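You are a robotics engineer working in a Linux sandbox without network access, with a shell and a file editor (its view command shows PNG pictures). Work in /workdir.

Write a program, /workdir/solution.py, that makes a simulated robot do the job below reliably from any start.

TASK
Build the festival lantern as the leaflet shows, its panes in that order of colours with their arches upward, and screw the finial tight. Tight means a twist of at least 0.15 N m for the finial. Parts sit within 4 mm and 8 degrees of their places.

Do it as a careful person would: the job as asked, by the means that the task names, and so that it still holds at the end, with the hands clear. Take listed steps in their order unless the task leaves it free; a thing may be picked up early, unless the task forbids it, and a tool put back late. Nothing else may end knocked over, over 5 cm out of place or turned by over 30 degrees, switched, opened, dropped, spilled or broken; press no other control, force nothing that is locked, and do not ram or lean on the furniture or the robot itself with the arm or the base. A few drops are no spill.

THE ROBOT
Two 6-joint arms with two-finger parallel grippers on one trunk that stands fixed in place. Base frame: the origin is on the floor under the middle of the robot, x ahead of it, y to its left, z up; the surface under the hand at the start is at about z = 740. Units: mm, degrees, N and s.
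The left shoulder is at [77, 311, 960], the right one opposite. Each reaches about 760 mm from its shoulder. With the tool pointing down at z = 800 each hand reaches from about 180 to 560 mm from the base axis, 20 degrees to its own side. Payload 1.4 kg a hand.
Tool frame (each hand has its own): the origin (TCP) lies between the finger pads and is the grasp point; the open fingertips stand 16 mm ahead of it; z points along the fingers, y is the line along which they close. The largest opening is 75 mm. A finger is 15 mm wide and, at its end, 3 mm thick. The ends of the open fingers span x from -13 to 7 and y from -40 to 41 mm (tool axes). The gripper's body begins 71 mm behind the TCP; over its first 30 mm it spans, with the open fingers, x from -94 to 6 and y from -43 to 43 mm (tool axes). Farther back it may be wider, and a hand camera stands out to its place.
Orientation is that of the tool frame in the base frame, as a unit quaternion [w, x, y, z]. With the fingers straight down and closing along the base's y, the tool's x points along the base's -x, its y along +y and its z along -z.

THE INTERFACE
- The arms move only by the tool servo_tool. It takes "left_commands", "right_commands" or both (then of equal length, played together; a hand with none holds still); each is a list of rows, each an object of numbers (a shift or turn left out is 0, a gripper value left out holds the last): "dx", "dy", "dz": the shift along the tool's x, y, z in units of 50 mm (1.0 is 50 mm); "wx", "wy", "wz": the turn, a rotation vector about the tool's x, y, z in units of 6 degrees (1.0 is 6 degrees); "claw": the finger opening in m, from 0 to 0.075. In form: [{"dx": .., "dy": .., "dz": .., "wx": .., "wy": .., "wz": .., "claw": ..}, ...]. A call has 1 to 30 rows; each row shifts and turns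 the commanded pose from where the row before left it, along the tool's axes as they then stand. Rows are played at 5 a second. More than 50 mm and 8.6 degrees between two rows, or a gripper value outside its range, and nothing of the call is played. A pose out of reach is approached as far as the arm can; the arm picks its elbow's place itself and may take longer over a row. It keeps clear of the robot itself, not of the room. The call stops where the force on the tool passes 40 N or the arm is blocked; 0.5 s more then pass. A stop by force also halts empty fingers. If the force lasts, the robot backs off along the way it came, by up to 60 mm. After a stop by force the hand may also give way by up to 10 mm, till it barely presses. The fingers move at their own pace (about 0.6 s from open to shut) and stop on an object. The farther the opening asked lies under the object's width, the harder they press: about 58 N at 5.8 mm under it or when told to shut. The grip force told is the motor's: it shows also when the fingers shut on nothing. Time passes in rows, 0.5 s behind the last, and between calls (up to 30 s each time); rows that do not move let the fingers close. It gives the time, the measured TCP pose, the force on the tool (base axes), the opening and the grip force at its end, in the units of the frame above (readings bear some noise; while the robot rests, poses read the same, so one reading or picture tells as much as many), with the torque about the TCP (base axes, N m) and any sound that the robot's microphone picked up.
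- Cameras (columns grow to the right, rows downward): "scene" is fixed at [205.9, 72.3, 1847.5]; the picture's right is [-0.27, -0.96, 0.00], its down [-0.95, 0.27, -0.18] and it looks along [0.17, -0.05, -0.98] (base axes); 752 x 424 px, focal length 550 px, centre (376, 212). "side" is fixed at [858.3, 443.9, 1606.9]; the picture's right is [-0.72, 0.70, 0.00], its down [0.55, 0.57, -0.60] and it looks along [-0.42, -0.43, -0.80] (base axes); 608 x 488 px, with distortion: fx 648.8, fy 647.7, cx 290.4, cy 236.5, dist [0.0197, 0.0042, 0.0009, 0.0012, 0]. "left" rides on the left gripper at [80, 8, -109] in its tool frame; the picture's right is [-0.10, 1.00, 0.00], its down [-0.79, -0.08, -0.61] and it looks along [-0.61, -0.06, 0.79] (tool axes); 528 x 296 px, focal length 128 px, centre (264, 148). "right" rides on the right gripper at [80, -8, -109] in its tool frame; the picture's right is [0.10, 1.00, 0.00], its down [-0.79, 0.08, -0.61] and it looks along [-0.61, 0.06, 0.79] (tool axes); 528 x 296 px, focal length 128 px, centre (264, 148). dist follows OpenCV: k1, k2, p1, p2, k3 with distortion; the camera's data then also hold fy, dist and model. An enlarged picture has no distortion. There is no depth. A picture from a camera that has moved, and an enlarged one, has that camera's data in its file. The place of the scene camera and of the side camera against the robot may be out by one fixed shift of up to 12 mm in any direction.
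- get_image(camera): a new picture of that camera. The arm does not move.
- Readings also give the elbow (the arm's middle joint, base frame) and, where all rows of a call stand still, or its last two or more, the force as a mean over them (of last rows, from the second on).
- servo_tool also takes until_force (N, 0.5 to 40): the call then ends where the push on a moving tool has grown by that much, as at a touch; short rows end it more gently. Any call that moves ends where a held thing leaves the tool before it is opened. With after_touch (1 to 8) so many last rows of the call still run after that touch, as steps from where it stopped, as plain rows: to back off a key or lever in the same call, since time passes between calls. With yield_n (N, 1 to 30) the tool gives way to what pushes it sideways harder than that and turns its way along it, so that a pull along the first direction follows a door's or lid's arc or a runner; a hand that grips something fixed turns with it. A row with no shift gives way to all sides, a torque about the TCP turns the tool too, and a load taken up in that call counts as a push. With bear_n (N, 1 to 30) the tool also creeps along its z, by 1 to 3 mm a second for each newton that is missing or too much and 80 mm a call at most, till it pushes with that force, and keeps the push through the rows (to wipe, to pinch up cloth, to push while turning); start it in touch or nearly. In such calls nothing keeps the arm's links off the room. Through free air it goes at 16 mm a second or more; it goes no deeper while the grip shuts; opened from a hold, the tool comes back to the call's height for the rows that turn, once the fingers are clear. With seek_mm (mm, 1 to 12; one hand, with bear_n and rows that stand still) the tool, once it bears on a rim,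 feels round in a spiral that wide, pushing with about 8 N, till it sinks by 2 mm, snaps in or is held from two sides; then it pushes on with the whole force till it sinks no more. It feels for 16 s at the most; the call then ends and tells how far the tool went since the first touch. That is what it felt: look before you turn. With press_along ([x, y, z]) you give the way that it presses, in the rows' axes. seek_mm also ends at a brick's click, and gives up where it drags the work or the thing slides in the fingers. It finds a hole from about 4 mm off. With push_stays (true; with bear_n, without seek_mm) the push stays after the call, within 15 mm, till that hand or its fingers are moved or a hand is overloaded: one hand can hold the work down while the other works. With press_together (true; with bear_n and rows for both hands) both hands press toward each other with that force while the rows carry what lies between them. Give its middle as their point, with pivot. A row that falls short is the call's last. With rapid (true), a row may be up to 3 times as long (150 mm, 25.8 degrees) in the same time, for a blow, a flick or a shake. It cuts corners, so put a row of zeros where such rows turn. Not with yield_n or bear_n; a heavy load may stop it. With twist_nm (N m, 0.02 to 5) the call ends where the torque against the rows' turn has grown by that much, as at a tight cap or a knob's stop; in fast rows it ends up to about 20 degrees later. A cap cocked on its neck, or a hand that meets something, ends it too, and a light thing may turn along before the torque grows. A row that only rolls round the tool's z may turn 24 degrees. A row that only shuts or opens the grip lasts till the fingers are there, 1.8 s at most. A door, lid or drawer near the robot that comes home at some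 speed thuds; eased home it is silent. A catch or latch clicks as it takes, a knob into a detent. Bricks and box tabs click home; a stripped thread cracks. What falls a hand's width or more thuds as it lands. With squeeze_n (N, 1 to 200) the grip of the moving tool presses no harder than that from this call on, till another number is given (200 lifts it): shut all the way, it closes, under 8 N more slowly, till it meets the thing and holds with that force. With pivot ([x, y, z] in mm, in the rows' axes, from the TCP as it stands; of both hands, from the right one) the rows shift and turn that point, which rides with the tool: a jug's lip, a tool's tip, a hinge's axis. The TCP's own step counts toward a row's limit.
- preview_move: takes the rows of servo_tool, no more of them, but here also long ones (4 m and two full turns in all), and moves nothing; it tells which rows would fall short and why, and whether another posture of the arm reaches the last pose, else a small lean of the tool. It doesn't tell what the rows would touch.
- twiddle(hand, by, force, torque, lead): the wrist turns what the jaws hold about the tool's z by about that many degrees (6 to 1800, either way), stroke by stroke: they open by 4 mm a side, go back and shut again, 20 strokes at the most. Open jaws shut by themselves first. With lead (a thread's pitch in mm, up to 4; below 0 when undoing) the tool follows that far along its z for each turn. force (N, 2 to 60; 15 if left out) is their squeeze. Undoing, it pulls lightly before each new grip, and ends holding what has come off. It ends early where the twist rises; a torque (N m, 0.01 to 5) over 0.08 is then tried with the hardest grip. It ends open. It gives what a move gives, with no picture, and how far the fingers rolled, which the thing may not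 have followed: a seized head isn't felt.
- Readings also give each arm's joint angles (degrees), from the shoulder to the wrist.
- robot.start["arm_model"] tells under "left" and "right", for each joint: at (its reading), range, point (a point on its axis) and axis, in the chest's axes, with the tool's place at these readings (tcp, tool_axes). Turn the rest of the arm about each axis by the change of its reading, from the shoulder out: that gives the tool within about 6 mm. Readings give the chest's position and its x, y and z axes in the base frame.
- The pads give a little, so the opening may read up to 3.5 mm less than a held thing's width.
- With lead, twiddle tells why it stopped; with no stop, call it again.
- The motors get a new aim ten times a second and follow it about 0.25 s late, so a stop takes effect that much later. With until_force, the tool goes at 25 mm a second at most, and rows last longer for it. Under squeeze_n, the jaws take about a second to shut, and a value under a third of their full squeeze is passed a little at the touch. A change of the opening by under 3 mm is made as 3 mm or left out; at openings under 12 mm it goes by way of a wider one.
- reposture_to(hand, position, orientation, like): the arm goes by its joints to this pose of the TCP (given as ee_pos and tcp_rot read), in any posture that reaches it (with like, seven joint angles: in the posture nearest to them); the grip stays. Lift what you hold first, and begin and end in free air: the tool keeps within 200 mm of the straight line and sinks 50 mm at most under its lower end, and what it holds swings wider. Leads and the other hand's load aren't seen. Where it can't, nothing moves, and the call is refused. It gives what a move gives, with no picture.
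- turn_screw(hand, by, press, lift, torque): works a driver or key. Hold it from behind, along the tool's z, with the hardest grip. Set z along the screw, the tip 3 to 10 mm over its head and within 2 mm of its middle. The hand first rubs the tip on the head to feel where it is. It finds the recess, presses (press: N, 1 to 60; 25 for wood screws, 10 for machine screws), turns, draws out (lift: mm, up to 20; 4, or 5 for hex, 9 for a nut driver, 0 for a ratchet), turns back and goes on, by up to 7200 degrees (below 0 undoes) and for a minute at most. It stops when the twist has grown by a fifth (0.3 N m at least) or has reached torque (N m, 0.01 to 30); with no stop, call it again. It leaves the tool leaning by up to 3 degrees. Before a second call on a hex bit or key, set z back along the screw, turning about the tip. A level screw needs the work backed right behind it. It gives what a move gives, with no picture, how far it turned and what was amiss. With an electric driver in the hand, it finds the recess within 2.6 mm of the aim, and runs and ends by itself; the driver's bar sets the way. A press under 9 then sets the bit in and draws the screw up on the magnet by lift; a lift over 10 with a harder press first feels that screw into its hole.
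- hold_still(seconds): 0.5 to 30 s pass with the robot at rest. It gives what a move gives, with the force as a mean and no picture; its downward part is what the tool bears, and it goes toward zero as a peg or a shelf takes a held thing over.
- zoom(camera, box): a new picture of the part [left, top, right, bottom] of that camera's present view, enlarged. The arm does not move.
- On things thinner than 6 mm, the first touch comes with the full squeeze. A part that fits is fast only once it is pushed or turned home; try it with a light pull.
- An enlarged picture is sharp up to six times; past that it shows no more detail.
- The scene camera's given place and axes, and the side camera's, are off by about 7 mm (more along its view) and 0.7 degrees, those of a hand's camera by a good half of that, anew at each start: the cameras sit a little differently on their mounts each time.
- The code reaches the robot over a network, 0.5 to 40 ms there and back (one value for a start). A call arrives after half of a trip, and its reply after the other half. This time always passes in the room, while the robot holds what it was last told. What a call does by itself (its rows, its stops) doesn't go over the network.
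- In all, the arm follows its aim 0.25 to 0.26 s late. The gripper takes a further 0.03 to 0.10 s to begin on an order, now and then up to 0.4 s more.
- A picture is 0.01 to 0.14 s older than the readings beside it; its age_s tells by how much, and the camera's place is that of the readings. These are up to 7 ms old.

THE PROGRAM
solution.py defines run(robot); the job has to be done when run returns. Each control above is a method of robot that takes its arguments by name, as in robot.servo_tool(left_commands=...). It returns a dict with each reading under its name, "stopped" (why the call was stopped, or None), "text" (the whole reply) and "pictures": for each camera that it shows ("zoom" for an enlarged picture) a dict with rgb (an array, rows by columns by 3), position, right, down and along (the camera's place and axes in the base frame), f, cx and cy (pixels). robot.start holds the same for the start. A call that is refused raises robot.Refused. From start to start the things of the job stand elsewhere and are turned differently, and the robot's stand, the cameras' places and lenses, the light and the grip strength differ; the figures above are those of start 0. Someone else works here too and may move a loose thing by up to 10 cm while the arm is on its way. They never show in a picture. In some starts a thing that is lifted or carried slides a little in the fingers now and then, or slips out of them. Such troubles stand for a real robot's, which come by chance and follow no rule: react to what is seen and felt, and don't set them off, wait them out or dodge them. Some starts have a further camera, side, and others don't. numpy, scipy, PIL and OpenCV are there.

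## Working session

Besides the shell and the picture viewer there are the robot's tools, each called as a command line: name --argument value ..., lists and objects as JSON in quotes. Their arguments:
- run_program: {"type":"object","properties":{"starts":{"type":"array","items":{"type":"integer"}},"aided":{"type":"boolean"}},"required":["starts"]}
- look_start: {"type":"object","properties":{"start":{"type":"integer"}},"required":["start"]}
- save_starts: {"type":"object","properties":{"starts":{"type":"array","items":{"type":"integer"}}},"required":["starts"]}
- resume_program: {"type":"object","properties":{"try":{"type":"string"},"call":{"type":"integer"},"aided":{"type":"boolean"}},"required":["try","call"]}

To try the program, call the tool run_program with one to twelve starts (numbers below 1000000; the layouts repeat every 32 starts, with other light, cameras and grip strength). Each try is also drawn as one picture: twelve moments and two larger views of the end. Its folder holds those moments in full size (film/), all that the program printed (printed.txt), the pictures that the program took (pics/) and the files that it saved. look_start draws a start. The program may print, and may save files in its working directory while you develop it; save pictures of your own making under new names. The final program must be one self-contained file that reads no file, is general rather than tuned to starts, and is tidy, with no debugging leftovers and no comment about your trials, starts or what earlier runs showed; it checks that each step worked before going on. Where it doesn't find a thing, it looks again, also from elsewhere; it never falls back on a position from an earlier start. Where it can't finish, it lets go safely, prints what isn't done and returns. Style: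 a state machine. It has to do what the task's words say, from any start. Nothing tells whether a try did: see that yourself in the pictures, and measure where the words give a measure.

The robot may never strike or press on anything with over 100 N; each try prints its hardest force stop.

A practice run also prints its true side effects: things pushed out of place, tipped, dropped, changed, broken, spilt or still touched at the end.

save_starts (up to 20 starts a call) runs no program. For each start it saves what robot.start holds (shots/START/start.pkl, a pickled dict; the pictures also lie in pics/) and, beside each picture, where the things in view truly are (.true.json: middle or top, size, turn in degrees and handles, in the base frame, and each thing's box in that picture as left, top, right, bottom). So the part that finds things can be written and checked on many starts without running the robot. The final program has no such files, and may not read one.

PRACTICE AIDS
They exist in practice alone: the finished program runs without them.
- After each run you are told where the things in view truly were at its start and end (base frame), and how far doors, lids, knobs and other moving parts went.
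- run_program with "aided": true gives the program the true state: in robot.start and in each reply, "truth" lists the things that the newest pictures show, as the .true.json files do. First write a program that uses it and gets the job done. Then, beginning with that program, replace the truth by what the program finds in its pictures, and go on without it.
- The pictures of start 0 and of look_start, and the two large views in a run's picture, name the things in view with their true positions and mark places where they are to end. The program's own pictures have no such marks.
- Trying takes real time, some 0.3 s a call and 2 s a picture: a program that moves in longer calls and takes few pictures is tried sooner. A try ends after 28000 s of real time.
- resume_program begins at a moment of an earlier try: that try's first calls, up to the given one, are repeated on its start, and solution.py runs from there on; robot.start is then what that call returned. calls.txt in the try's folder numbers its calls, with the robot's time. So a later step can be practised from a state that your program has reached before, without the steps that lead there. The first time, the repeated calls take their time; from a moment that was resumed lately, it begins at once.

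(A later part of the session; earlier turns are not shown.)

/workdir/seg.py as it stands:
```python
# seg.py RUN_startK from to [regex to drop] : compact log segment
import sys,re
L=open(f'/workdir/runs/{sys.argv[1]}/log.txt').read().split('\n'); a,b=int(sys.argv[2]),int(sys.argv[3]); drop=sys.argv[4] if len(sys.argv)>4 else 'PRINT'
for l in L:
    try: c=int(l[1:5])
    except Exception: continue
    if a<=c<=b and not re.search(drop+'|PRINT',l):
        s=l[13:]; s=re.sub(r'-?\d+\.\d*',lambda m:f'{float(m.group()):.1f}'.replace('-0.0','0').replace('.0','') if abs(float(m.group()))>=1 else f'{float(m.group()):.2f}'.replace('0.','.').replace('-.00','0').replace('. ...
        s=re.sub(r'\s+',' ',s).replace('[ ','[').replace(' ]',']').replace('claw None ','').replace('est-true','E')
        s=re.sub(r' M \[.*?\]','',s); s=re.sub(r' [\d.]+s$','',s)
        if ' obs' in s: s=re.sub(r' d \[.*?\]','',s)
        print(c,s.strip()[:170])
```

run_program --starts '[128,129,130,131,132,133,134,135,136,137,140,143]' --aided true

```text
start 128: the program ran to its end; ended at 1518 s after 1486 calls; force stops 0; side effects: none; picture: runs/049_start128/film.png
truly, at the start (base frame, mm): lantern pillar middle [365.0, 115.0, 802.0], turned -90.0 degrees; lantern pane middle [365.0, 242.0, 792.0], turned -90.0 degrees; lantern pillar middle [440.0, 115.0, 802.0], turned -90.0 degrees; lantern pane middle [440.0, 322.0, 792.0], turned -90.0 degrees; lantern pillar middle [515.0, 115.0, 802.0], turned -90.0 degrees; lantern pane middle [440.0, 242.0, 792.0], turned -90.0 degrees; lantern pillar middle [365.0, 170.0, 802.0], turned -90.0 degrees; lantern pane middle [515.0, 322.0, 792.0], turned -90.0 degrees; lantern pillar middle [440.0, 170.0, 802.0],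 turned -90.0 degrees; lantern pane middle [515.0, 242.0, 792.0], turned -90.0 degrees; lantern pillar middle [515.0, 170.0, 802.0], turned -90.0 degrees; lantern pane middle [365.0, 322.0, 792.0], turned -90.0 degrees; candle holder middle [579.0, 41.0, 757.0], turned 87.0 degrees; battery candle middle [244.0, -191.0, 766.0], turned -164.0 degrees; roof ring middle [480.0, -230.0, 755.0], turned -90.0 degrees; lantern dome middle [413.0, -434.0, 794.0], turned 62.0 degrees
truly, at the end (base frame, mm): lantern pillar middle [522.0, -64.0, 818.0], turned -125.0 degrees; lantern pane middle [493.0, -79.0, 808.0], turned -151.0 degrees; lantern pillar middle [523.0, 2.0, 818.0], turned -121.0 degrees; lantern pane middle [521.0, -31.0, 808.0], turned 89.0 degrees; lantern pillar middle [466.0, 36.0, 818.0], turned -119.0 degrees; lantern pane middle [494.0, 19.0, 808.0], turned -31.0 degrees; lantern pillar middle [464.0, -96.0, 818.0], turned -124.0 degrees; lantern pane middle [439.0, 19.0, 808.0], turned -151.0 degrees; lantern pillar middle [408.0, -62.0, 818.0], turned -134.0 degrees; lantern pane middle [408.0, -30.0, 808.0], turned -91.0 degrees; lantern pillar middle [409.0, 4.0, 818.0], turned -127.0 degrees; lantern pane middle [437.0, -78.0, 808.0], turned 149.0 degrees; candle holder middle [466.0, -29.0, 773.0], turned 131.0 degrees; battery candle middle [466.0, -29.0, 799.0], turned -28.0 degrees; roof ring middle [465.0, -30.0, 861.0], turned -31.0 degrees; lantern dome middle [464.0, -30.0, 905.0], turned 81.0 degrees
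The finial is tight: 0.29 N m.
The lantern is built.

start 129: the program ran to its end; ended at 1467 s after 1437 calls; force stops 0; side effects: none; picture: runs/049_start129/film.png
truly, at the start (base frame, mm): lantern pillar middle [365.0, 165.0, 802.0], turned -90.0 degrees; lantern pane middle [365.0, 292.0, 792.0], turned -90.0 degrees; lantern pillar middle [440.0, 165.0, 802.0], turned -90.0 degrees; lantern pane middle [440.0, 372.0, 792.0], turned -90.0 degrees; lantern pillar middle [515.0, 165.0, 802.0], turned -90.0 degrees; lantern pane middle [440.0, 292.0, 792.0], turned -90.0 degrees; lantern pillar middle [365.0, 220.0, 802.0], turned -90.0 degrees; lantern pane middle [515.0, 372.0, 792.0], turned -90.0 degrees; lantern pillar middle [440.0, 220.0, 802.0], turned -90.0 degrees; lantern pane middle [515.0, 292.0, 792.0], turned -90.0 degrees; lantern pillar middle [515.0, 220.0, 802.0], turned -90.0 degrees; lantern pane middle [365.0, 372.0, 792.0], turned -90.0 degrees; candle holder middle [267.0, -12.0, 757.0], turned 90.0 degrees; battery candle middle [245.0, -304.0, 770.0], turned -90.0 degrees; roof ring middle [519.0, -204.0, 755.0], turned 5.0 degrees; lantern dome middle [474.0, -363.0, 794.0], turned -86.0 degrees
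truly, at the end (base frame, mm): lantern pillar middle [523.0, -13.0, 818.0], turned -127.0 degrees; lantern pane middle [493.0, -28.0, 808.0], turned 29.0 degrees; lantern pillar middle [524.0, 53.0, 818.0], turned -119.0 degrees; lantern pane middle [522.0, 20.0, 808.0], turned 89.0 degrees; lantern pillar middle [467.0, 86.0, 818.0], turned -122.0 degrees; lantern pane middle [494.0, 68.0, 808.0], turned -31.0 degrees; lantern pillar middle [465.0, -45.0, 818.0], turned -137.0 degrees; lantern pane middle [440.0, 69.0, 808.0], turned -151.0 degrees; lantern pillar middle [409.0, -12.0, 818.0], turned -129.0 degrees; lantern pane middle [409.0, 21.0, 808.0], turned -91.0 degrees; lantern pillar middle [410.0, 54.0, 818.0], turned -128.0 degrees; lantern pane middle [438.0, -27.0, 808.0], turned 149.0 degrees; candle holder middle [466.0, 21.0, 773.0], turned 28.0 degrees; battery candle middle [467.0, 20.0, 799.0], turned 60.0 degrees; roof ring middle [467.0, 21.0, 861.0], turned 29.0 degrees; lantern dome middle [468.0, 20.0, 905.0], turned -50.0 degrees
The finial is tight: 0.30 N m.
The lantern is built.

start 130: the program ran to its end; ended at 1006 s after 924 calls; force stops 0; side effects: none; picture: runs/049_start130/film.png
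truly, at the start (base frame, mm): lantern pillar middle [365.0, 65.0, 802.0], turned -90.0 degrees; lantern pane middle [365.0, 192.0, 792.0], turned -90.0 degrees; lantern pillar middle [440.0, 65.0, 802.0], turned -90.0 degrees; lantern pane middle [440.0, 272.0, 792.0], turned -90.0 degrees; lantern pillar middle [515.0, 65.0, 802.0], turned -90.0 degrees; lantern pane middle [440.0, 192.0, 792.0], turned -90.0 degrees; lantern pillar middle [365.0, 120.0, 802.0], turned -90.0 degrees; lantern pane middle [515.0, 272.0, 792.0], turned -90.0 degrees; lantern pillar middle [440.0, 120.0, 802.0], turned -90.0 degrees; lantern pane middle [515.0, 192.0, 792.0], turned -90.0 degrees; lantern pillar middle [515.0, 120.0, 802.0], turned -90.0 degrees; lantern pane middle [365.0, 272.0, 792.0], turned -90.0 degrees; candle holder middle [329.0, -5.0, 757.0], turned 96.0 degrees; battery candle middle [245.0, -17.0, 770.0], turned -35.0 degrees; roof ring middle [455.0, -347.0, 755.0], turned -90.0 degrees; lantern dome middle [481.0, -522.0, 790.0], turned 106.0 degrees
truly, at the end (base frame, mm): lantern pillar middle [785.0, -506.0, 747.0], turned 43.0 degrees; lantern pane middle [365.0, 192.0, 792.0], turned -90.0 degrees; lantern pillar middle [466.0, -146.0, 818.0], turned 176.0 degrees; lantern pane middle [440.0, 272.0, 792.0], turned -90.0 degrees; lantern pillar middle [410.0, -111.0, 818.0], turned -84.0 degrees; lantern pane middle [440.0, 192.0, 792.0], turned -90.0 degrees; lantern pillar middle [525.0, -116.0, 818.0], turned -93.0 degrees; lantern pane middle [515.0, 272.0, 792.0], turned -90.0 degrees; lantern pillar middle [527.0, -50.0, 818.0], turned -113.0 degrees; lantern pane middle [515.0, 192.0, 792.0], turned -90.0 degrees; lantern pillar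 middle [472.0, -15.0, 818.0], turned -122.0 degrees; lantern pane middle [365.0, 272.0, 792.0], turned -90.0 degrees; candle holder middle [469.0, -81.0, 773.0], turned 59.0 degrees; battery candle middle [468.0, -82.0, 799.0], turned -166.0 degrees; roof ring middle [455.0, -347.0, 755.0], turned -91.0 degrees; lantern dome middle [481.0, -522.0, 790.0], turned 106.0 degrees
Not done: pillar, pink, green, blue, blue, green, pink, ring, dome, bead, finial

start 131: the program ran to its end; ended at 1590 s after 1683 calls; force stops 0; side effects: none; picture: runs/049_start131/film.png
truly, at the start (base frame, mm): lantern pillar middle [465.0, 215.0, 802.0], turned -90.0 degrees; lantern pane middle [465.0, 342.0, 792.0], turned -90.0 degrees; lantern pillar middle [540.0, 215.0, 802.0], turned -90.0 degrees; lantern pane middle [540.0, 422.0, 792.0], turned -90.0 degrees; lantern pillar middle [615.0, 215.0, 802.0], turned -90.0 degrees; lantern pane middle [540.0, 342.0, 792.0], turned -90.0 degrees; lantern pillar middle [465.0, 270.0, 802.0], turned -90.0 degrees; lantern pane middle [615.0, 422.0, 792.0], turned -90.0 degrees; lantern pillar middle [540.0, 270.0, 802.0], turned -90.0 degrees; lantern pane middle [615.0, 342.0, 792.0], turned -90.0 degrees; lantern pillar middle [615.0, 270.0, 802.0], turned -90.0 degrees; lantern pane middle [465.0, 422.0, 792.0], turned -90.0 degrees; candle holder middle [434.0, 47.0, 757.0], turned 87.0 degrees; battery candle middle [351.0, -155.0, 771.0], turned 16.0 degrees; roof ring middle [517.0, -179.0, 755.0], turned -14.0 degrees; lantern dome middle [454.0, -382.0, 790.0], turned 48.0 degrees
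truly, at the end (base frame, mm): lantern pillar middle [623.0, 37.0, 818.0], turned -110.0 degrees; lantern pane middle [594.0, 22.0, 808.0], turned -150.0 degrees; lantern pillar middle [565.0, 4.0, 818.0], turned -120.0 degrees; lantern pane middle [621.0, 69.0, 808.0], turned 90.0 degrees; lantern pillar middle [508.0, 37.0, 818.0], turned -118.0 degrees; lantern pane middle [537.0, 20.0, 808.0], turned 150.0 degrees; lantern pillar middle [622.0, 103.0, 818.0], turned -110.0 degrees; lantern pane middle [537.0, 119.0, 808.0], turned -150.0 degrees; lantern pillar middle [565.0, 136.0, 818.0], turned -110.0 degrees; lantern pane middle [506.0, 70.0, 808.0], turned -90.0 degrees; lantern pillar middle [508.0, 103.0, 818.0], turned -112.0 degrees; lantern pane middle [595.0, 119.0, 808.0], turned 150.0 degrees; candle holder middle [565.0, 70.0, 773.0], turned 119.0 degrees; battery candle middle [565.0, 69.0, 799.0], turned 73.0 degrees; roof ring middle [566.0, 70.0, 861.0], turned 30.0 degrees; lantern dome middle [565.0, 71.0, 905.0], turned 106.0 degrees
Not done: bead, finial

start 132: the program ran to its end; ended at 1749 s after 1826 calls; force stops 0; side effects: none; picture: runs/049_start132/film.png
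truly, at the start (base frame, mm): lantern pillar middle [365.0, 115.0, 802.0], turned -90.0 degrees; lantern pane middle [365.0, 242.0, 792.0], turned -90.0 degrees; lantern pillar middle [440.0, 115.0, 802.0], turned -90.0 degrees; lantern pane middle [440.0, 322.0, 792.0], turned -90.0 degrees; lantern pillar middle [515.0, 115.0, 802.0], turned -90.0 degrees; lantern pane middle [440.0, 242.0, 792.0], turned -90.0 degrees; lantern pillar middle [365.0, 170.0, 802.0], turned -90.0 degrees; lantern pane middle [515.0, 322.0, 792.0], turned -90.0 degrees; lantern pillar middle [440.0, 170.0, 802.0], turned -90.0 degrees; lantern pane middle [515.0, 242.0, 792.0], turned -90.0 degrees; lantern pillar middle [515.0, 170.0, 802.0], turned -90.0 degrees; lantern pane middle [365.0, 322.0, 792.0], turned -90.0 degrees; candle holder middle [339.0, 14.0, 757.0], turned 61.0 degrees; battery candle middle [344.0, -77.0, 775.0], turned 105.0 degrees; roof ring middle [520.0, -244.0, 755.0], turned 17.0 degrees; lantern dome middle [431.0, -427.0, 794.0], turned -45.0 degrees
truly, at the end (base frame, mm): lantern pillar middle [521.0, -64.0, 818.0], turned -125.0 degrees; lantern pane middle [492.0, -78.0, 808.0], turned -151.0 degrees; lantern pillar middle [522.0, 2.0, 818.0], turned -116.0 degrees; lantern pane middle [520.0, -30.0, 808.0], turned 89.0 degrees; lantern pillar middle [465.0, 36.0, 818.0], turned -118.0 degrees; lantern pane middle [494.0, 19.0, 808.0], turned -31.0 degrees; lantern pillar middle [464.0, -96.0, 818.0], turned -131.0 degrees; lantern pane middle [437.0, 20.0, 808.0], turned -151.0 degrees; lantern pillar middle [407.0, -62.0, 818.0], turned -128.0 degrees; lantern pane middle [409.0, -29.0, 808.0], turned -91.0 degrees; lantern pillar middle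 [408.0, 4.0, 818.0], turned -129.0 degrees; lantern pane middle [436.0, -78.0, 808.0], turned 149.0 degrees; candle holder middle [464.0, -30.0, 773.0], turned -11.0 degrees; battery candle middle [465.0, -30.0, 799.0], turned -158.0 degrees; roof ring middle [464.0, -31.0, 861.0], turned 29.0 degrees; lantern dome middle [464.0, -32.0, 905.0], turned -54.0 degrees
The finial is tight: 0.28 N m.
The lantern is built.

start 133: the program ran to its end; ended at 1793 s after 1745 calls; force stops 0; side effects: none; picture: runs/049_start133/film.png
truly, at the start (base frame, mm): lantern pillar middle [365.0, 165.0, 802.0], turned -90.0 degrees; lantern pane middle [365.0, 292.0, 792.0], turned -90.0 degrees; lantern pillar middle [440.0, 165.0, 802.0], turned -90.0 degrees; lantern pane middle [440.0, 372.0, 792.0], turned -90.0 degrees; lantern pillar middle [515.0, 165.0, 802.0], turned -90.0 degrees; lantern pane middle [440.0, 292.0, 792.0], turned -90.0 degrees; lantern pillar middle [365.0, 220.0, 802.0], turned -90.0 degrees; lantern pane middle [515.0, 372.0, 792.0], turned -90.0 degrees; lantern pillar middle [440.0, 220.0, 802.0], turned -90.0 degrees; lantern pane middle [515.0, 292.0, 792.0], turned -90.0 degrees; lantern pillar middle [515.0, 220.0, 802.0], turned -90.0 degrees; lantern pane middle [365.0, 372.0, 792.0], turned -90.0 degrees; candle holder middle [267.0, 27.0, 757.0], turned 140.0 degrees; battery candle middle [440.0, -426.0, 766.0], turned -103.0 degrees; roof ring middle [331.0, -213.0, 755.0], turned 163.0 degrees; lantern dome middle [524.0, -290.0, 794.0], turned -109.0 degrees
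truly, at the end (base frame, mm): lantern pillar middle [523.0, -12.0, 818.0], turned -126.0 degrees; lantern pane middle [495.0, -28.0, 808.0], turned -150.0 degrees; lantern pillar middle [524.0, 54.0, 818.0], turned -127.0 degrees; lantern pane middle [522.0, 21.0, 808.0], turned 90.0 degrees; lantern pillar middle [467.0, 87.0, 818.0], turned -123.0 degrees; lantern pane middle [438.0, -28.0, 808.0], turned 149.0 degrees; lantern pillar middle [466.0, -45.0, 818.0], turned -128.0 degrees; lantern pane middle [440.0, 70.0, 808.0], turned -150.0 degrees; lantern pillar middle [409.0, -11.0, 818.0], turned -129.0 degrees; lantern pane middle [411.0, 22.0, 808.0], turned -90.0 degrees; lantern pillar middle [410.0, 55.0, 818.0], turned -129.0 degrees; lantern pane middle [494.0, 69.0, 808.0], turned 150.0 degrees; candle holder middle [466.0, 22.0, 773.0], turned 8.0 degrees; battery candle middle [467.0, 22.0, 799.0], turned -54.0 degrees; roof ring middle [467.0, 22.0, 861.0], turned -91.0 degrees; lantern dome middle [468.0, 22.0, 905.0], turned -93.0 degrees
The finial is tight: 0.24 N m.
The lantern is built.

start 134: the program ran to its end; ended at 2107 s after 2052 calls; force stops 0; side effects: none; picture: runs/049_start134/film.png
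truly, at the start (base frame, mm): lantern pillar middle [415.0, 165.0, 802.0], turned -90.0 degrees; lantern pane middle [415.0, 292.0, 792.0], turned -90.0 degrees; lantern pillar middle [490.0, 165.0, 802.0], turned -90.0 degrees; lantern pane middle [490.0, 372.0, 792.0], turned -90.0 degrees; lantern pillar middle [565.0, 165.0, 802.0], turned -90.0 degrees; lantern pane middle [490.0, 292.0, 792.0], turned -90.0 degrees; lantern pillar middle [415.0, 220.0, 802.0], turned -90.0 degrees; lantern pane middle [565.0, 372.0, 792.0], turned -90.0 degrees; lantern pillar middle [490.0, 220.0, 802.0], turned -90.0 degrees; lantern pane middle [565.0, 292.0, 792.0], turned -90.0 degrees; lantern pillar middle [565.0, 220.0, 802.0], turned -90.0 degrees; lantern pane middle [415.0, 372.0, 792.0], turned -90.0 degrees; candle holder middle [305.0, 78.0, 754.0], turned -59.0 degrees; battery candle middle [376.0, -472.0, 766.0], turned -148.0 degrees; roof ring middle [556.0, -171.0, 755.0], turned 170.0 degrees; lantern dome middle [593.0, -416.0, 791.0], turned -159.0 degrees
truly, at the end (base frame, mm): lantern pillar middle [573.0, -14.0, 818.0], turned -122.0 degrees; lantern pane middle [543.0, -28.0, 808.0], turned 29.0 degrees; lantern pillar middle [574.0, 52.0, 818.0], turned -117.0 degrees; lantern pane middle [457.0, 20.0, 808.0], turned 89.0 degrees; lantern pillar middle [517.0, 85.0, 818.0], turned -107.0 degrees; lantern pane middle [544.0, 67.0, 808.0], turned -31.0 degrees; lantern pillar middle [515.0, -46.0, 818.0], turned -135.0 degrees; lantern pane middle [489.0, 70.0, 808.0], turned -151.0 degrees; lantern pillar middle [458.0, -12.0, 818.0], turned -136.0 degrees; lantern pane middle [571.0, 19.0, 808.0], turned -91.0 degrees; lantern pillar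 middle [459.0, 53.0, 818.0], turned -125.0 degrees; lantern pane middle [487.0, -30.0, 808.0], turned 149.0 degrees; candle holder middle [516.0, 20.0, 773.0], turned -141.0 degrees; battery candle middle [516.0, 21.0, 799.0], turned -62.0 degrees; roof ring middle [516.0, 19.0, 861.0], turned 149.0 degrees; lantern dome middle [516.0, 18.0, 905.0], turned -161.0 degrees
The finial is tight: 0.28 N m.

start 135: the program ran to its end; ended at 2008 s after 1865 calls; force stops 0; side effects: none; picture: runs/049_start135/film.png
truly, at the start (base frame, mm): lantern pillar middle [415.0, 65.0, 802.0], turned -90.0 degrees; lantern pane middle [415.0, 192.0, 792.0], turned -90.0 degrees; lantern pillar middle [490.0, 65.0, 802.0], turned -90.0 degrees; lantern pane middle [490.0, 272.0, 792.0], turned -90.0 degrees; lantern pillar middle [565.0, 65.0, 802.0], turned -90.0 degrees; lantern pane middle [490.0, 192.0, 792.0], turned -90.0 degrees; lantern pillar middle [415.0, 120.0, 802.0], turned -90.0 degrees; lantern pane middle [565.0, 272.0, 792.0], turned -90.0 degrees; lantern pillar middle [490.0, 120.0, 802.0], turned -90.0 degrees; lantern pane middle [565.0, 192.0, 792.0], turned -90.0 degrees; lantern pillar middle [565.0, 120.0, 802.0], turned -90.0 degrees; lantern pane middle [415.0, 272.0, 792.0], turned -90.0 degrees; candle holder middle [504.0, -482.0, 757.0], turned 40.0 degrees; battery candle middle [325.0, -13.0, 775.0], turned -143.0 degrees; roof ring middle [514.0, -318.0, 755.0], turned 90.0 degrees; lantern dome middle [633.0, -473.0, 794.0], turned 87.0 degrees
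truly, at the end (base frame, mm): lantern pillar middle [573.0, -111.0, 818.0], turned -97.0 degrees; lantern pane middle [545.0, -129.0, 808.0], turned -150.0 degrees; lantern pillar middle [573.0, -45.0, 818.0], turned -94.0 degrees; lantern pane middle [571.0, -78.0, 808.0], turned -90.0 degrees; lantern pillar middle [459.0, -44.0, 818.0], turned -76.0 degrees; lantern pane middle [544.0, -30.0, 808.0], turned -30.0 degrees; lantern pillar middle [515.0, -143.0, 818.0], turned -148.0 degrees; lantern pane middle [489.0, -29.0, 808.0], turned -150.0 degrees; lantern pillar middle [516.0, -12.0, 818.0], turned 39.0 degrees; lantern pane middle [459.0, -77.0, 808.0], turned -90.0 degrees; lantern pillar middle [458.0, -110.0, 818.0], turned -46.0 degrees; lantern pane middle [488.0, -125.0, 808.0], turned -30.0 degrees; candle holder middle [515.0, -78.0, 773.0], turned -119.0 degrees; battery candle middle [515.0, -77.0, 799.0], turned -152.0 degrees; roof ring middle [516.0, -78.0, 861.0], turned 149.0 degrees; lantern dome middle [515.0, -78.0, 905.0], turned -28.0 degrees
The finial is tight: 0.28 N m.
The lantern is built.

start 136: the program ran to its end; ended at 1437 s after 1379 calls; force stops 0; side effects: none; picture: runs/049_start136/film.png
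truly, at the start (base frame, mm): lantern pillar middle [365.0, 65.0, 802.0], turned -90.0 degrees; lantern pane middle [365.0, 192.0, 792.0], turned -90.0 degrees; lantern pillar middle [440.0, 65.0, 802.0], turned -90.0 degrees; lantern pane middle [440.0, 272.0, 792.0], turned -90.0 degrees; lantern pillar middle [515.0, 65.0, 802.0], turned -90.0 degrees; lantern pane middle [440.0, 192.0, 792.0], turned -90.0 degrees; lantern pillar middle [365.0, 120.0, 802.0], turned -90.0 degrees; lantern pane middle [515.0, 272.0, 792.0], turned -90.0 degrees; lantern pillar middle [440.0, 120.0, 802.0], turned -90.0 degrees; lantern pane middle [515.0, 192.0, 792.0], turned -90.0 degrees; lantern pillar middle [515.0, 120.0, 802.0], turned -90.0 degrees; lantern pane middle [365.0, 272.0, 792.0], turned -90.0 degrees; candle holder middle [258.0, -29.0, 755.0], turned 122.0 degrees; battery candle middle [287.0, -147.0, 775.0], turned 168.0 degrees; roof ring middle [480.0, -280.0, 755.0], turned -90.0 degrees; lantern dome middle [314.0, -394.0, 794.0], turned 98.0 degrees
truly, at the end (base frame, mm): lantern pillar middle [522.0, -113.0, 818.0], turned -133.0 degrees; lantern pane middle [494.0, -129.0, 808.0], turned -151.0 degrees; lantern pillar middle [523.0, -47.0, 818.0], turned -125.0 degrees; lantern pane middle [521.0, -80.0, 808.0], turned -90.0 degrees; lantern pillar middle [466.0, -14.0, 818.0], turned -131.0 degrees; lantern pane middle [493.0, -32.0, 808.0], turned -30.0 degrees; lantern pillar middle [465.0, -145.0, 818.0], turned -124.0 degrees; lantern pane middle [438.0, -31.0, 808.0], turned 30.0 degrees; lantern pillar middle [408.0, -112.0, 818.0], turned -122.0 degrees; lantern pane middle [410.0, -79.0, 808.0], turned -90.0 degrees; lantern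 pillar middle [409.0, -46.0, 818.0], turned -136.0 degrees; lantern pane middle [437.0, -127.0, 808.0], turned -30.0 degrees; candle holder middle [466.0, -80.0, 773.0], turned 158.0 degrees; battery candle middle [466.0, -80.0, 799.0], turned -92.0 degrees; roof ring middle [466.0, -79.0, 861.0], turned -151.0 degrees; lantern dome middle [465.0, -80.0, 905.0], turned 73.0 degrees
The finial is tight: 0.27 N m.
The lantern is built.

start 137: the program ran to its end; ended at 1810 s after 1878 calls; force stops 0; side effects: none; picture: runs/049_start137/film.png
truly, at the start (base frame, mm): lantern pillar middle [315.0, 115.0, 802.0], turned -90.0 degrees; lantern pane middle [315.0, 242.0, 792.0], turned -90.0 degrees; lantern pillar middle [390.0, 115.0, 802.0], turned -90.0 degrees; lantern pane middle [390.0, 322.0, 792.0], turned -90.0 degrees; lantern pillar middle [465.0, 115.0, 802.0], turned -90.0 degrees; lantern pane middle [390.0, 242.0, 792.0], turned -90.0 degrees; lantern pillar middle [315.0, 170.0, 802.0], turned -90.0 degrees; lantern pane middle [465.0, 322.0, 792.0], turned -90.0 degrees; lantern pillar middle [390.0, 170.0, 802.0], turned -90.0 degrees; lantern pane middle [465.0, 242.0, 792.0], turned -90.0 degrees; lantern pillar middle [465.0, 170.0, 802.0], turned -90.0 degrees; lantern pane middle [315.0, 322.0, 792.0], turned -90.0 degrees; candle holder middle [241.0, -38.0, 757.0], turned 87.0 degrees; battery candle middle [200.0, -336.0, 771.0], turned 48.0 degrees; roof ring middle [357.0, -230.0, 755.0], turned 98.0 degrees; lantern dome middle [422.0, -401.0, 794.0], turned 175.0 degrees
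truly, at the end (base frame, mm): lantern pillar middle [469.0, -63.0, 818.0], turned -120.0 degrees; lantern pane middle [439.0, -78.0, 808.0], turned -150.0 degrees; lantern pillar middle [470.0, 3.0, 818.0], turned -141.0 degrees; lantern pane middle [470.0, -30.0, 808.0], turned 89.0 degrees; lantern pillar middle [413.0, 36.0, 818.0], turned -123.0 degrees; lantern pane middle [441.0, 19.0, 808.0], turned -31.0 degrees; lantern pillar middle [411.0, -96.0, 818.0], turned -122.0 degrees; lantern pane middle [385.0, 18.0, 808.0], turned -150.0 degrees; lantern pillar middle [355.0, -62.0, 818.0], turned -136.0 degrees; lantern pane middle [357.0, -29.0, 808.0], turned -90.0 degrees; lantern pillar middle [355.0, 3.0, 818.0], turned -109.0 degrees; lantern pane middle [384.0, -78.0, 808.0], turned 150.0 degrees; candle holder middle [413.0, -30.0, 773.0], turned 113.0 degrees; battery candle middle [413.0, -30.0, 799.0], turned -154.0 degrees; roof ring middle [412.0, -30.0, 861.0], turned 150.0 degrees; lantern dome middle [412.0, -30.0, 905.0], turned -149.0 degrees
The finial is tight: 0.28 N m.
The lantern is built.

start 140: the program ran to its end; ended at 560 s after 528 calls; force stops 0; side effects: lantern pillar5 is still touched; picture: runs/049_start140/film.png
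truly, at the start (base frame, mm): lantern pillar middle [465.0, 215.0, 802.0], turned -90.0 degrees; lantern pane middle [465.0, 342.0, 792.0], turned -90.0 degrees; lantern pillar middle [540.0, 215.0, 802.0], turned -90.0 degrees; lantern pane middle [540.0, 422.0, 792.0], turned -90.0 degrees; lantern pillar middle [615.0, 215.0, 802.0], turned -90.0 degrees; lantern pane middle [540.0, 342.0, 792.0], turned -90.0 degrees; lantern pillar middle [465.0, 270.0, 802.0], turned -90.0 degrees; lantern pane middle [615.0, 422.0, 792.0], turned -90.0 degrees; lantern pillar middle [540.0, 270.0, 802.0], turned -90.0 degrees; lantern pane middle [615.0, 342.0, 792.0], turned -90.0 degrees; lantern pillar middle [615.0, 270.0, 802.0], turned -90.0 degrees; lantern pane middle [465.0, 422.0, 792.0], turned -90.0 degrees; candle holder middle [401.0, 178.0, 757.0], turned 155.0 degrees; battery candle middle [341.0, -10.0, 766.0], turned -133.0 degrees; roof ring middle [621.0, -139.0, 755.0], turned 7.0 degrees; lantern dome middle [678.0, -339.0, 794.0], turned 132.0 degrees
truly, at the end (base frame, mm): lantern pillar middle [623.0, 37.0, 818.0], turned -110.0 degrees; lantern pane middle [465.0, 342.0, 792.0], turned -90.0 degrees; lantern pillar middle [565.0, 4.0, 818.0], turned -119.0 degrees; lantern pane middle [540.0, 422.0, 792.0], turned -90.0 degrees; lantern pillar middle [508.0, 37.0, 818.0], turned -119.0 degrees; lantern pane middle [538.0, 342.0, 792.0], turned -90.0 degrees; lantern pillar middle [623.0, 103.0, 818.0], turned -110.0 degrees; lantern pane middle [615.0, 422.0, 792.0], turned -90.0 degrees; lantern pillar middle [565.0, 136.0, 818.0], turned -110.0 degrees; lantern pane middle [615.0, 342.0, 792.0], turned -90.0 degrees; lantern pillar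 middle [166.0, 467.0, 959.0], turned -12.0 degrees; lantern pane middle [465.0, 422.0, 792.0], turned -90.0 degrees; candle holder middle [566.0, 71.0, 773.0], turned 115.0 degrees; battery candle middle [566.0, 71.0, 799.0], turned -108.0 degrees; roof ring middle [621.0, -139.0, 755.0], turned 7.0 degrees; lantern dome middle [678.0, -339.0, 794.0], turned 132.0 degrees
Not done: pillar, green, pink, blue, blue, pink, green, ring, dome, bead, finial

start 143: the program ran to its end; ended at 1621 s after 1703 calls; force stops 0; side effects: none; picture: runs/049_start143/film.png
truly, at the start (base frame, mm): lantern pillar middle [465.0, 115.0, 802.0], turned -90.0 degrees; lantern pane middle [465.0, 242.0, 792.0], turned -90.0 degrees; lantern pillar middle [540.0, 115.0, 802.0], turned -90.0 degrees; lantern pane middle [540.0, 322.0, 792.0], turned -90.0 degrees; lantern pillar middle [615.0, 115.0, 802.0], turned -90.0 degrees; lantern pane middle [540.0, 242.0, 792.0], turned -90.0 degrees; lantern pillar middle [465.0, 170.0, 802.0], turned -90.0 degrees; lantern pane middle [615.0, 322.0, 792.0], turned -90.0 degrees; lantern pillar middle [540.0, 170.0, 802.0], turned -90.0 degrees; lantern pane middle [615.0, 242.0, 792.0], turned -90.0 degrees; lantern pillar middle [615.0, 170.0, 802.0], turned -90.0 degrees; lantern pane middle [465.0, 322.0, 792.0], turned -90.0 degrees; candle holder middle [401.0, -20.0, 757.0], turned 126.0 degrees; battery candle middle [442.0, -196.0, 775.0], turned 82.0 degrees; roof ring middle [580.0, -230.0, 755.0], turned -90.0 degrees; lantern dome middle [615.0, -375.0, 794.0], turned -90.0 degrees
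truly, at the end (base frame, mm): lantern pillar middle [624.0, -63.0, 818.0], turned -131.0 degrees; lantern pane middle [595.0, -79.0, 808.0], turned 29.0 degrees; lantern pillar middle [624.0, 3.0, 818.0], turned -110.0 degrees; lantern pane middle [624.0, -29.0, 808.0], turned 90.0 degrees; lantern pillar middle [567.0, 37.0, 818.0], turned -123.0 degrees; lantern pane middle [595.0, 19.0, 808.0], turned -30.0 degrees; lantern pillar middle [566.0, -95.0, 818.0], turned -126.0 degrees; lantern pane middle [540.0, 19.0, 808.0], turned 30.0 degrees; lantern pillar middle [510.0, -62.0, 818.0], turned -117.0 degrees; lantern pane middle [511.0, -28.0, 808.0], turned -90.0 degrees; lantern pillar middle [510.0, 4.0, 818.0], turned -125.0 degrees; lantern pane middle [539.0, -77.0, 808.0], turned 150.0 degrees; candle holder middle [567.0, -29.0, 773.0], turned 96.0 degrees; battery candle middle [567.0, -28.0, 799.0], turned 104.0 degrees; roof ring middle [567.0, -29.0, 861.0], turned -31.0 degrees; lantern dome middle [568.0, -29.0, 905.0], turned -103.0 degrees
The finial is tight: 0.24 N m.
The lantern is built.
```

```bash
cd /workdir
for s in 130 131 140; do echo == $s; grep -E "SETBACK|DOUBTFUL|STOPPED|OUTOFREACH|TEXT" runs/049_start$s/log.txt | cut -c1-200 | head -50; done
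```

```text
== 130
[ 318  336.3]    TEXT heard: thud
[ 322  337.9]   DOUBTFUL ['pillar [ 59.35 -35.76  16.04] ax[-0.   -0.03] | est-true [-11.65  99.22  61.04] tilt 90', 'pillar [  1.01 -66.71  16.  ] ax[-0.   -0.01] | est-true [-69.99  68.28  61.  ] ti
[ 322  337.9] SETBACK check the pillar does not sit in its place
[ 407  451.4] SETBACK fetch the pillar has slid in the fingers
[ 811  850.8] SETBACK nudge no hand can bring the pillar to its place
[ 814  854.0] SETBACK nudge no hand can bring the pillar to its place
[ 817  857.1] SETBACK nudge no hand can bring the pillar to its place
[ 820  860.2] SETBACK nudge no hand can bring the pillar to its place
[ 823  863.5] SETBACK nudge no hand can bring the pillar to its place
[ 826  866.8] SETBACK nudge no hand can bring the pillar to its place
[ 893  958.8] SETBACK fetch the pillar is not where it was
== 131
[ 890  798.0] SETBACK fit the green is not to be seen in the hand
[ 927  826.6] SETBACK fit the green is not to be seen in the hand
[1000  892.1] SETBACK fit the green is not to be seen in the hand
[1028  913.2] SETBACK fit the green is not to be seen in the hand
[1093  974.7] SETBACK fit the green is not to be seen in the hand
[1138 1006.2] SETBACK fit the green is not to be seen in the hand
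[1200 1063.8] SETBACK fit the green is not to be seen in the hand
[1233 1088.8] SETBACK fit the green is not to be seen in the hand
[1334 1169.0] SETBACK check the green does not sit in its place
[1507 1350.4] SETBACK fetch the bead is not where it was
[1527 1396.5] SETBACK fetch the bead is not where it was
[1582 1473.5] SETBACK check the bead does not sit in its place
[1590 1482.3] SETBACK fetch the bead is not where it was
[1598 1490.7] SETBACK fetch the bead is not where it was
[1606 1499.2] SETBACK fetch the bead is not where it was
[1614 1507.7] SETBACK fetch the bead is not where it was
[1622 1516.1] SETBACK fetch the bead is not where it was
[1630 1524.6] SETBACK fetch the bead is not where it was
[1638 1532.7] SETBACK fetch the bead is not where it was
[1646 1540.7] SETBACK fetch the bead is not where it was
[1654 1548.5] SETBACK fetch the bead is not where it was
[1662 1556.9] SETBACK fetch the bead is not where it was
[1670 1564.9] SETBACK fetch the bead is not where it was
[1678 1572.9] SETBACK fetch the bead is not where it was
== 140
[ 432  396.5]    STOPPED stopped in row 5 (left hand): the held thing left the tool; the commanded pose is now the measured one
[ 433  397.6] SETBACK fetch the left arm was stopped: stopped in row 5 (left hand): the held thing left the tool; the commanded pose is now the measured one
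[ 462  439.5] SETBACK nudge no hand can bring the pillar to its place
[ 468  449.6] SETBACK nudge no hand can bring the pillar to its place
[ 474  459.6] SETBACK nudge no hand can bring the pillar to its place
[ 477  466.6] SETBACK nudge no hand can bring the pillar to its place
[ 483  475.6] SETBACK nudge no hand can bring the pillar to its place
[ 489  485.6] SETBACK nudge no hand can bring the pillar to its place
[ 492  492.7] SETBACK nudge no hand can bring the pillar to its place
[ 498  501.8] SETBACK nudge no hand can bring the pillar to its place
[ 504  511.9] SETBACK nudge no hand can bring the pillar to its place
[ 510  521.4] SETBACK nudge no hand can bring the pillar to its place
[ 516  531.6] SETBACK nudge no hand can bring the pillar to its place
[ 519  538.5] SETBACK nudge no hand can bring the pillar to its place
[ 525  547.5] SETBACK nudge no hand can bring the pillar to its place
```

```bash
cd /workdir && for s in 128 129 132 133 134 135 136 137 143; do echo == $s; grep -E "SETBACK|DOUBTFUL|STOPPED|OUTOFREACH|TEXT" runs/049_start$s/log.txt | cut -c1-170 | head -30; done
```

```text
== 128
[ 127  125.6] SETBACK fit the holder does not go in
[ 949  895.2]   DOUBTFUL ['pillar [ 57.76 -32.98  16.01] ax[-0.06 -0.04] | est-true [-0.29 -0.02  0.01] tilt 0']
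== 129
[  66   99.6] SETBACK carry the holder has slid in the fingers
[1059  973.1]    STOPPED stopped in row 7 (right hand): the held thing left the tool; the commanded pose is now the measured one
[1060  974.2] SETBACK carry the right arm was stopped: stopped in row 7 (right hand): the held thing left the tool; the commanded pose is now the measured one
== 132
[1147 1074.1] SETBACK reach the finial is not on its stud
== 133
[ 458  451.7]    STOPPED stopped in row 5 (left hand): the held thing left the tool; the commanded pose is now the measured one
[ 459  452.8] SETBACK fetch the left arm was stopped: stopped in row 5 (left hand): the held thing left the tool; the commanded pose is now the measured one
[ 665  662.2]    STOPPED stopped in row 7 (left hand): the held thing left the tool; the commanded pose is now the measured one
[ 666  663.3] SETBACK carry the left arm was stopped: stopped in row 7 (left hand): the held thing left the tool; the commanded pose is now the measured one
[1162 1127.6]    STOPPED stopped in row 9 (right hand): the held thing left the tool; the commanded pose is now the measured one
[1163 1128.7] SETBACK carry the right arm was stopped: stopped in row 9 (right hand): the held thing left the tool; the commanded pose is now the measured one
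[1266 1233.5]    STOPPED stopped in row 17 (right hand): the held thing left the tool; the commanded pose is now the measured one
[1266 1233.5]    TEXT heard: thud
[1267 1234.7] SETBACK carry the right arm was stopped: stopped in row 17 (right hand): the held thing left the tool; the commanded pose is now the measured one
== 134
[ 735  687.0] SETBACK fit the green is not to be seen in the hand
[ 763  708.1] SETBACK fit the green is not to be seen in the hand
[ 785  733.2] SETBACK check the green does not sit in its place
[ 835  779.2] SETBACK fit the green is not to be seen in the hand
[ 871  805.2] SETBACK fit the green is not to be seen in the hand
[ 932  865.2] SETBACK fit the green is not to be seen in the hand
[ 960  887.7] SETBACK fit the green is not to be seen in the hand
[1001  928.7]    STOPPED stopped in row 11 (left hand): the held thing left the tool; the commanded pose is now the measured one
[1002  929.9] SETBACK carry the left arm was stopped: stopped in row 11 (left hand): the held thing left the tool; the commanded pose is now the measured one
[1238 1206.0] SETBACK fit the green does not go home
[1597 1582.1] SETBACK fit the bead does not go home
== 135
[ 101  116.6]   DOUBTFUL ['pillar [ 50. 145.   0.] ax[0. 0.] | est-true [0. 0. 0.] tilt 0']
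[ 638  599.2]   DOUBTFUL ['pillar [-57.68 -32.24  15.92] ax[-0.05 -0.03] | est-true [-57.73  31.73  -0.08] tilt 0', 'pillar [-1.35 67.32 16.04] ax[-0.15  0.01] | est-true
[ 657  634.5]   DOUBTFUL ['pillar [55.59 34.47 16.1 ] ax[-0.08 -0.01] | est-true [-0.48 -0.53  0.1 ] tilt 0']
[ 729  739.5] SETBACK fetch the pillar has slid in the fingers
[ 950  998.5]   DOUBTFUL ['pillar [56.44 34.59 16.12] ax[-0.16  0.04] | est-true [-0.71 -0.37  0.12] tilt 0']
[1013 1067.1]   DOUBTFUL ['pillar [56.45 34.63 16.15] ax[-0.15 -0.  ] | est-true [-0.69 -0.38  0.15] tilt 0']
[1447 1461.8] SETBACK check the bead does not sit in its place
== 136
[1022  980.2] SETBACK reach the finial is not on its stud
== 137
[ 120  134.3]    OUTOFREACH ["right hand out of reach, approached as far as the arm can: row 15 (row 15: the arm would meet the robot's body; short by 9.0 mm and 6.0 degr
[ 121  135.4] SETBACK fetch the right arm was stopped: out of reach
[ 126  146.1]    OUTOFREACH ["right hand out of reach, approached as far as the arm can: row 10 (row 10: the arm would meet the robot's body; short by 0.0 mm and 4.0 degr
[ 127  147.3] SETBACK examine the right arm was stopped: out of reach
[ 131  153.7]    OUTOFREACH ["right hand out of reach, approached as far as the arm can: row 11 (row 11: the arm would meet the robot's body; short by 0.0 mm and 4.0 degr
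[ 132  154.8] SETBACK examine the right arm was stopped: out of reach
[ 133  156.1]    OUTOFREACH ["right hand out of reach, approached as far as the arm can: row 2 (row 2: the arm would meet the robot's body; short by 2.0 mm and 6.0 degree
[ 134  157.2] SETBACK examine the right arm was stopped: out of reach
[ 135  158.5]    OUTOFREACH ["right hand out of reach, approached as far as the arm can: row 2 (row 2: the arm would meet the robot's body; short by 1.0 mm and 6.0 degree
[ 136  159.7] SETBACK examine the right arm was stopped: out of reach
[ 137  161.0]    OUTOFREACH ["right hand out of reach, approached as far as the arm can: row 2 (row 2: the arm would meet the robot's body; short by 1.0 mm and 6.0 degree
[ 138  162.1] SETBACK examine the right arm was stopped: out of reach
== 143
```

```bash
cd /workdir && python3 seg.py 049_start130 300 323 | cut -c1-230 | head -90
```

```text
302 obs81 r tcp [54.6 32.4 105] sup 1967/.86
302 pillar [57.7 33.4 25.7] ax[.19 .26] | E [-.11 -.33 -.27] tilt 0 moved [-.16 .01 .16 -.01 .15 0] sup 129/.82
303 play r n6 tcp [54.9 31.8 95.8] err [4.1 .48 6] 1.3 F [-.40 -.30 3.8] gap 14 g28.3
306 obs82 r tcp [54.7 32.1 95.7] sup 1933/.84
306 pillar [57.6 32.9 16.5] ax[.34 .38] | E [-.07 .27 .46] tilt 1 moved [-.47 .01 0 .01 .34 0] sup 114/.74
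306 STATE release pillar sb0 rt648
309 obs83 r tcp [54.5 32.2 95.9] sup 1696/.85
309 pillar [57.8 33 16] ax[.21 .28] | E [-.06 .30 -.01] tilt 1 moved [-.06 .03 -.08 .01 .03 0] sup 138/.78
310 play r n4 tcp [54.3 32.3 96.4] err [4.1 1.1 4.1] .87 F [.40 -.10 4.6] gap 14 g28.2
313 obs84 r tcp [54.3 31.9 95.8] sup 1695/.86
313 pillar [57.8 33.1 16] ax[.05 .10] | E [.84 .19 -.01] tilt 0 moved [0 .06 -.08 .35 -.14 0] sup 139/.79
314 play r n4 tcp [53.9 32.4 95.7] err [3.8 1.3 3.5] .70 F [-.90 -.50 3.7] gap 14 g27.8
317 obs85 r tcp [54.1 31.8 95.8] sup 1683/.85
317 pillar [57.8 33.1 16] ax[-.06 .07] | E [.78 .18 -.02] tilt 0 moved [.05 .07 -.09 .54 .04 0] sup 135/.77
318 TEXT heard: thud
318 play r n3 claw 30.4 tcp [53 30.9 93.8] err [3.1 .58 2.1] .59 F [.30 -1.1 -.30] gap 30 g.10
319 play r n5 tcp [44.8 28.7 123.5] err [2.1 .07 -1.3] .08 F [2.1 .30 .40] gap 30 g.10
319 STATE check pillar sb0 rt677
322 obs86 r tcp [44.5 29.2 123] sup 1368/.66
322 pillar [57.3 32 15.1] ax[.72 1.5] | E [8 -111.6 15.1] tilt 0 moved [-.87 -.81 -.99 -1.1 1.2 -.01] sup 6/.03
322 DOUBTFUL ['pillar [59.4 -35.8 16] ax[0 -.03] | E [-11.7 99.2 61] tilt 90', 'pillar [1 -66.7 16] ax[0 -.01] | E [-70 68.3 61] tilt 90']
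322 SETBACK check the pillar does not sit in its place
322 STATE recover pillar sb1 rt680
322 STATE examine pillar sb1 rt680
323 play l n25 tcp [-282.7 591.3 252.2] err [.09 -3 -.41] .23 F [.10 -.10 .20] gap 75 g.10
```

```bash
cd /workdir && python3 seg.py 049_start135 615 640 | cut -c1-230 | head -90
```

```text
615 obs164 l tcp [48.5 .56 116.8] sup 1654/.80
615 green [75.8 .55 33.8] ax[-17.9 .62] | E [.36 .02 .63] tilt 18 moved [-.07 .03 -.07 .11 .07 .01] sup 67/.77
616 play l n6 tcp [30.4 .30 114.9] err [-.69 .28 -1.4] .42 F [1.5 -.30 -.30] gap 3.2 g33.7
619 obs165 l tcp [30.4 -.01 114.4] sup 1669/.76
619 green [57.1 .82 31.6] ax[-17.6 -.08] | E [-.10 -.23 .49] tilt 18 moved [.17 -.58 .36 -.52 -.13 .12] sup 112/.77
620 play l n2 tcp [31.4 -.82 114.6] err [.30 -.03 .98] .16 F [-1.7 .40 1.2] gap 3.2 g33.7
623 obs166 l tcp [31.4 -.78 115.5] sup 1695/.76
623 green [58.1 -.08 32.7] ax[-17.6 .04] | E [-.08 -.04 .64] tilt 18 moved [.10 .08 -.01 .09 -.08 .01] sup 106/.72
624 play l n6 claw 0 {'squeeze_n': 3} tcp [31.6 -1.3 115.2] err [.51 -.53 .69] .26 F [-1 .50 .30] gap 4 g6
625 play l n4 tcp [31.4 -1.6 107.3] err [.51 -.88 1.4] .37 F [-1.2 .50 .90] gap 4 g6.2
628 obs167 l tcp [31.3 -1.5 107.6] sup 1656/.75
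628 green [58.2 -.70 24.8] ax[-17.7 .01] | E [-.11 .31 .64] tilt 18 moved [-.23 -.20 -.04 -.10 .17 .25] sup 100/.71
629 play l n7 tcp [48.6 -3.5 108] err [-6.4 -2.6 .94] 2.1 F [-2.8 2.5 1.3] gap 5.8 g6.8
630 play l n4 tcp [52.7 -3 104.7] err [-5.2 -3.4 3.5] 1.6 F [-2.2 -.20 1.7] gap 6.1 g6.5
630 STATE release green sb0 rt1201
631 play l n3 claw 18 tcp [56.5 -1.8 104] err [-1.4 -2.2 2.8] .43 F [-1.1 .60 -.60] gap 18.4 g.10
632 play l n5 tcp [52.6 9.7 132.8] err [0 -.96 -1.6] .34 F [-.10 -1 -.60] gap 18.4 g.10
632 STATE check green sb0 rt1206
635 obs168 l tcp [51.5 7.6 131.4] sup 1077/.53
635 green [59.7 2.1 15.2] ax[-4.6 -1.2] | E [2.3 -.76 -.99] tilt 3 moved [-2 -2.3 -.98 -1.1 4.5 2.4] sup 56/.59
638 obs169 l tcp [51.5 7.9 131.6] sup 1102/.54
638 green [56.7 1.2 16.1] ax[-2.8 .04] | E [.63 -.78 .09] tilt 3 moved [-.20 .24 .01 .10 2.7 .21] sup 79/.74
638 DOUBTFUL ['pillar [-57.7 -32.2 15.9] ax[-.05 -.03] | E [-57.7 31.7 -.08] tilt 0', 'pillar [-1.4 67.3 16] ax[-.15 .01] | E [-57.5 32.3 .04] tilt 0', 'pillar [-58 33.8 16] 
638 STATE choose green sb0 rt1212
638 STATE examine green sb0 rt1212
640 play l n44 tcp [-327.8 590 252.4] err [1.9 .08 .34] .38 F [.20 .60 1.1] gap 18.4 g.10
```

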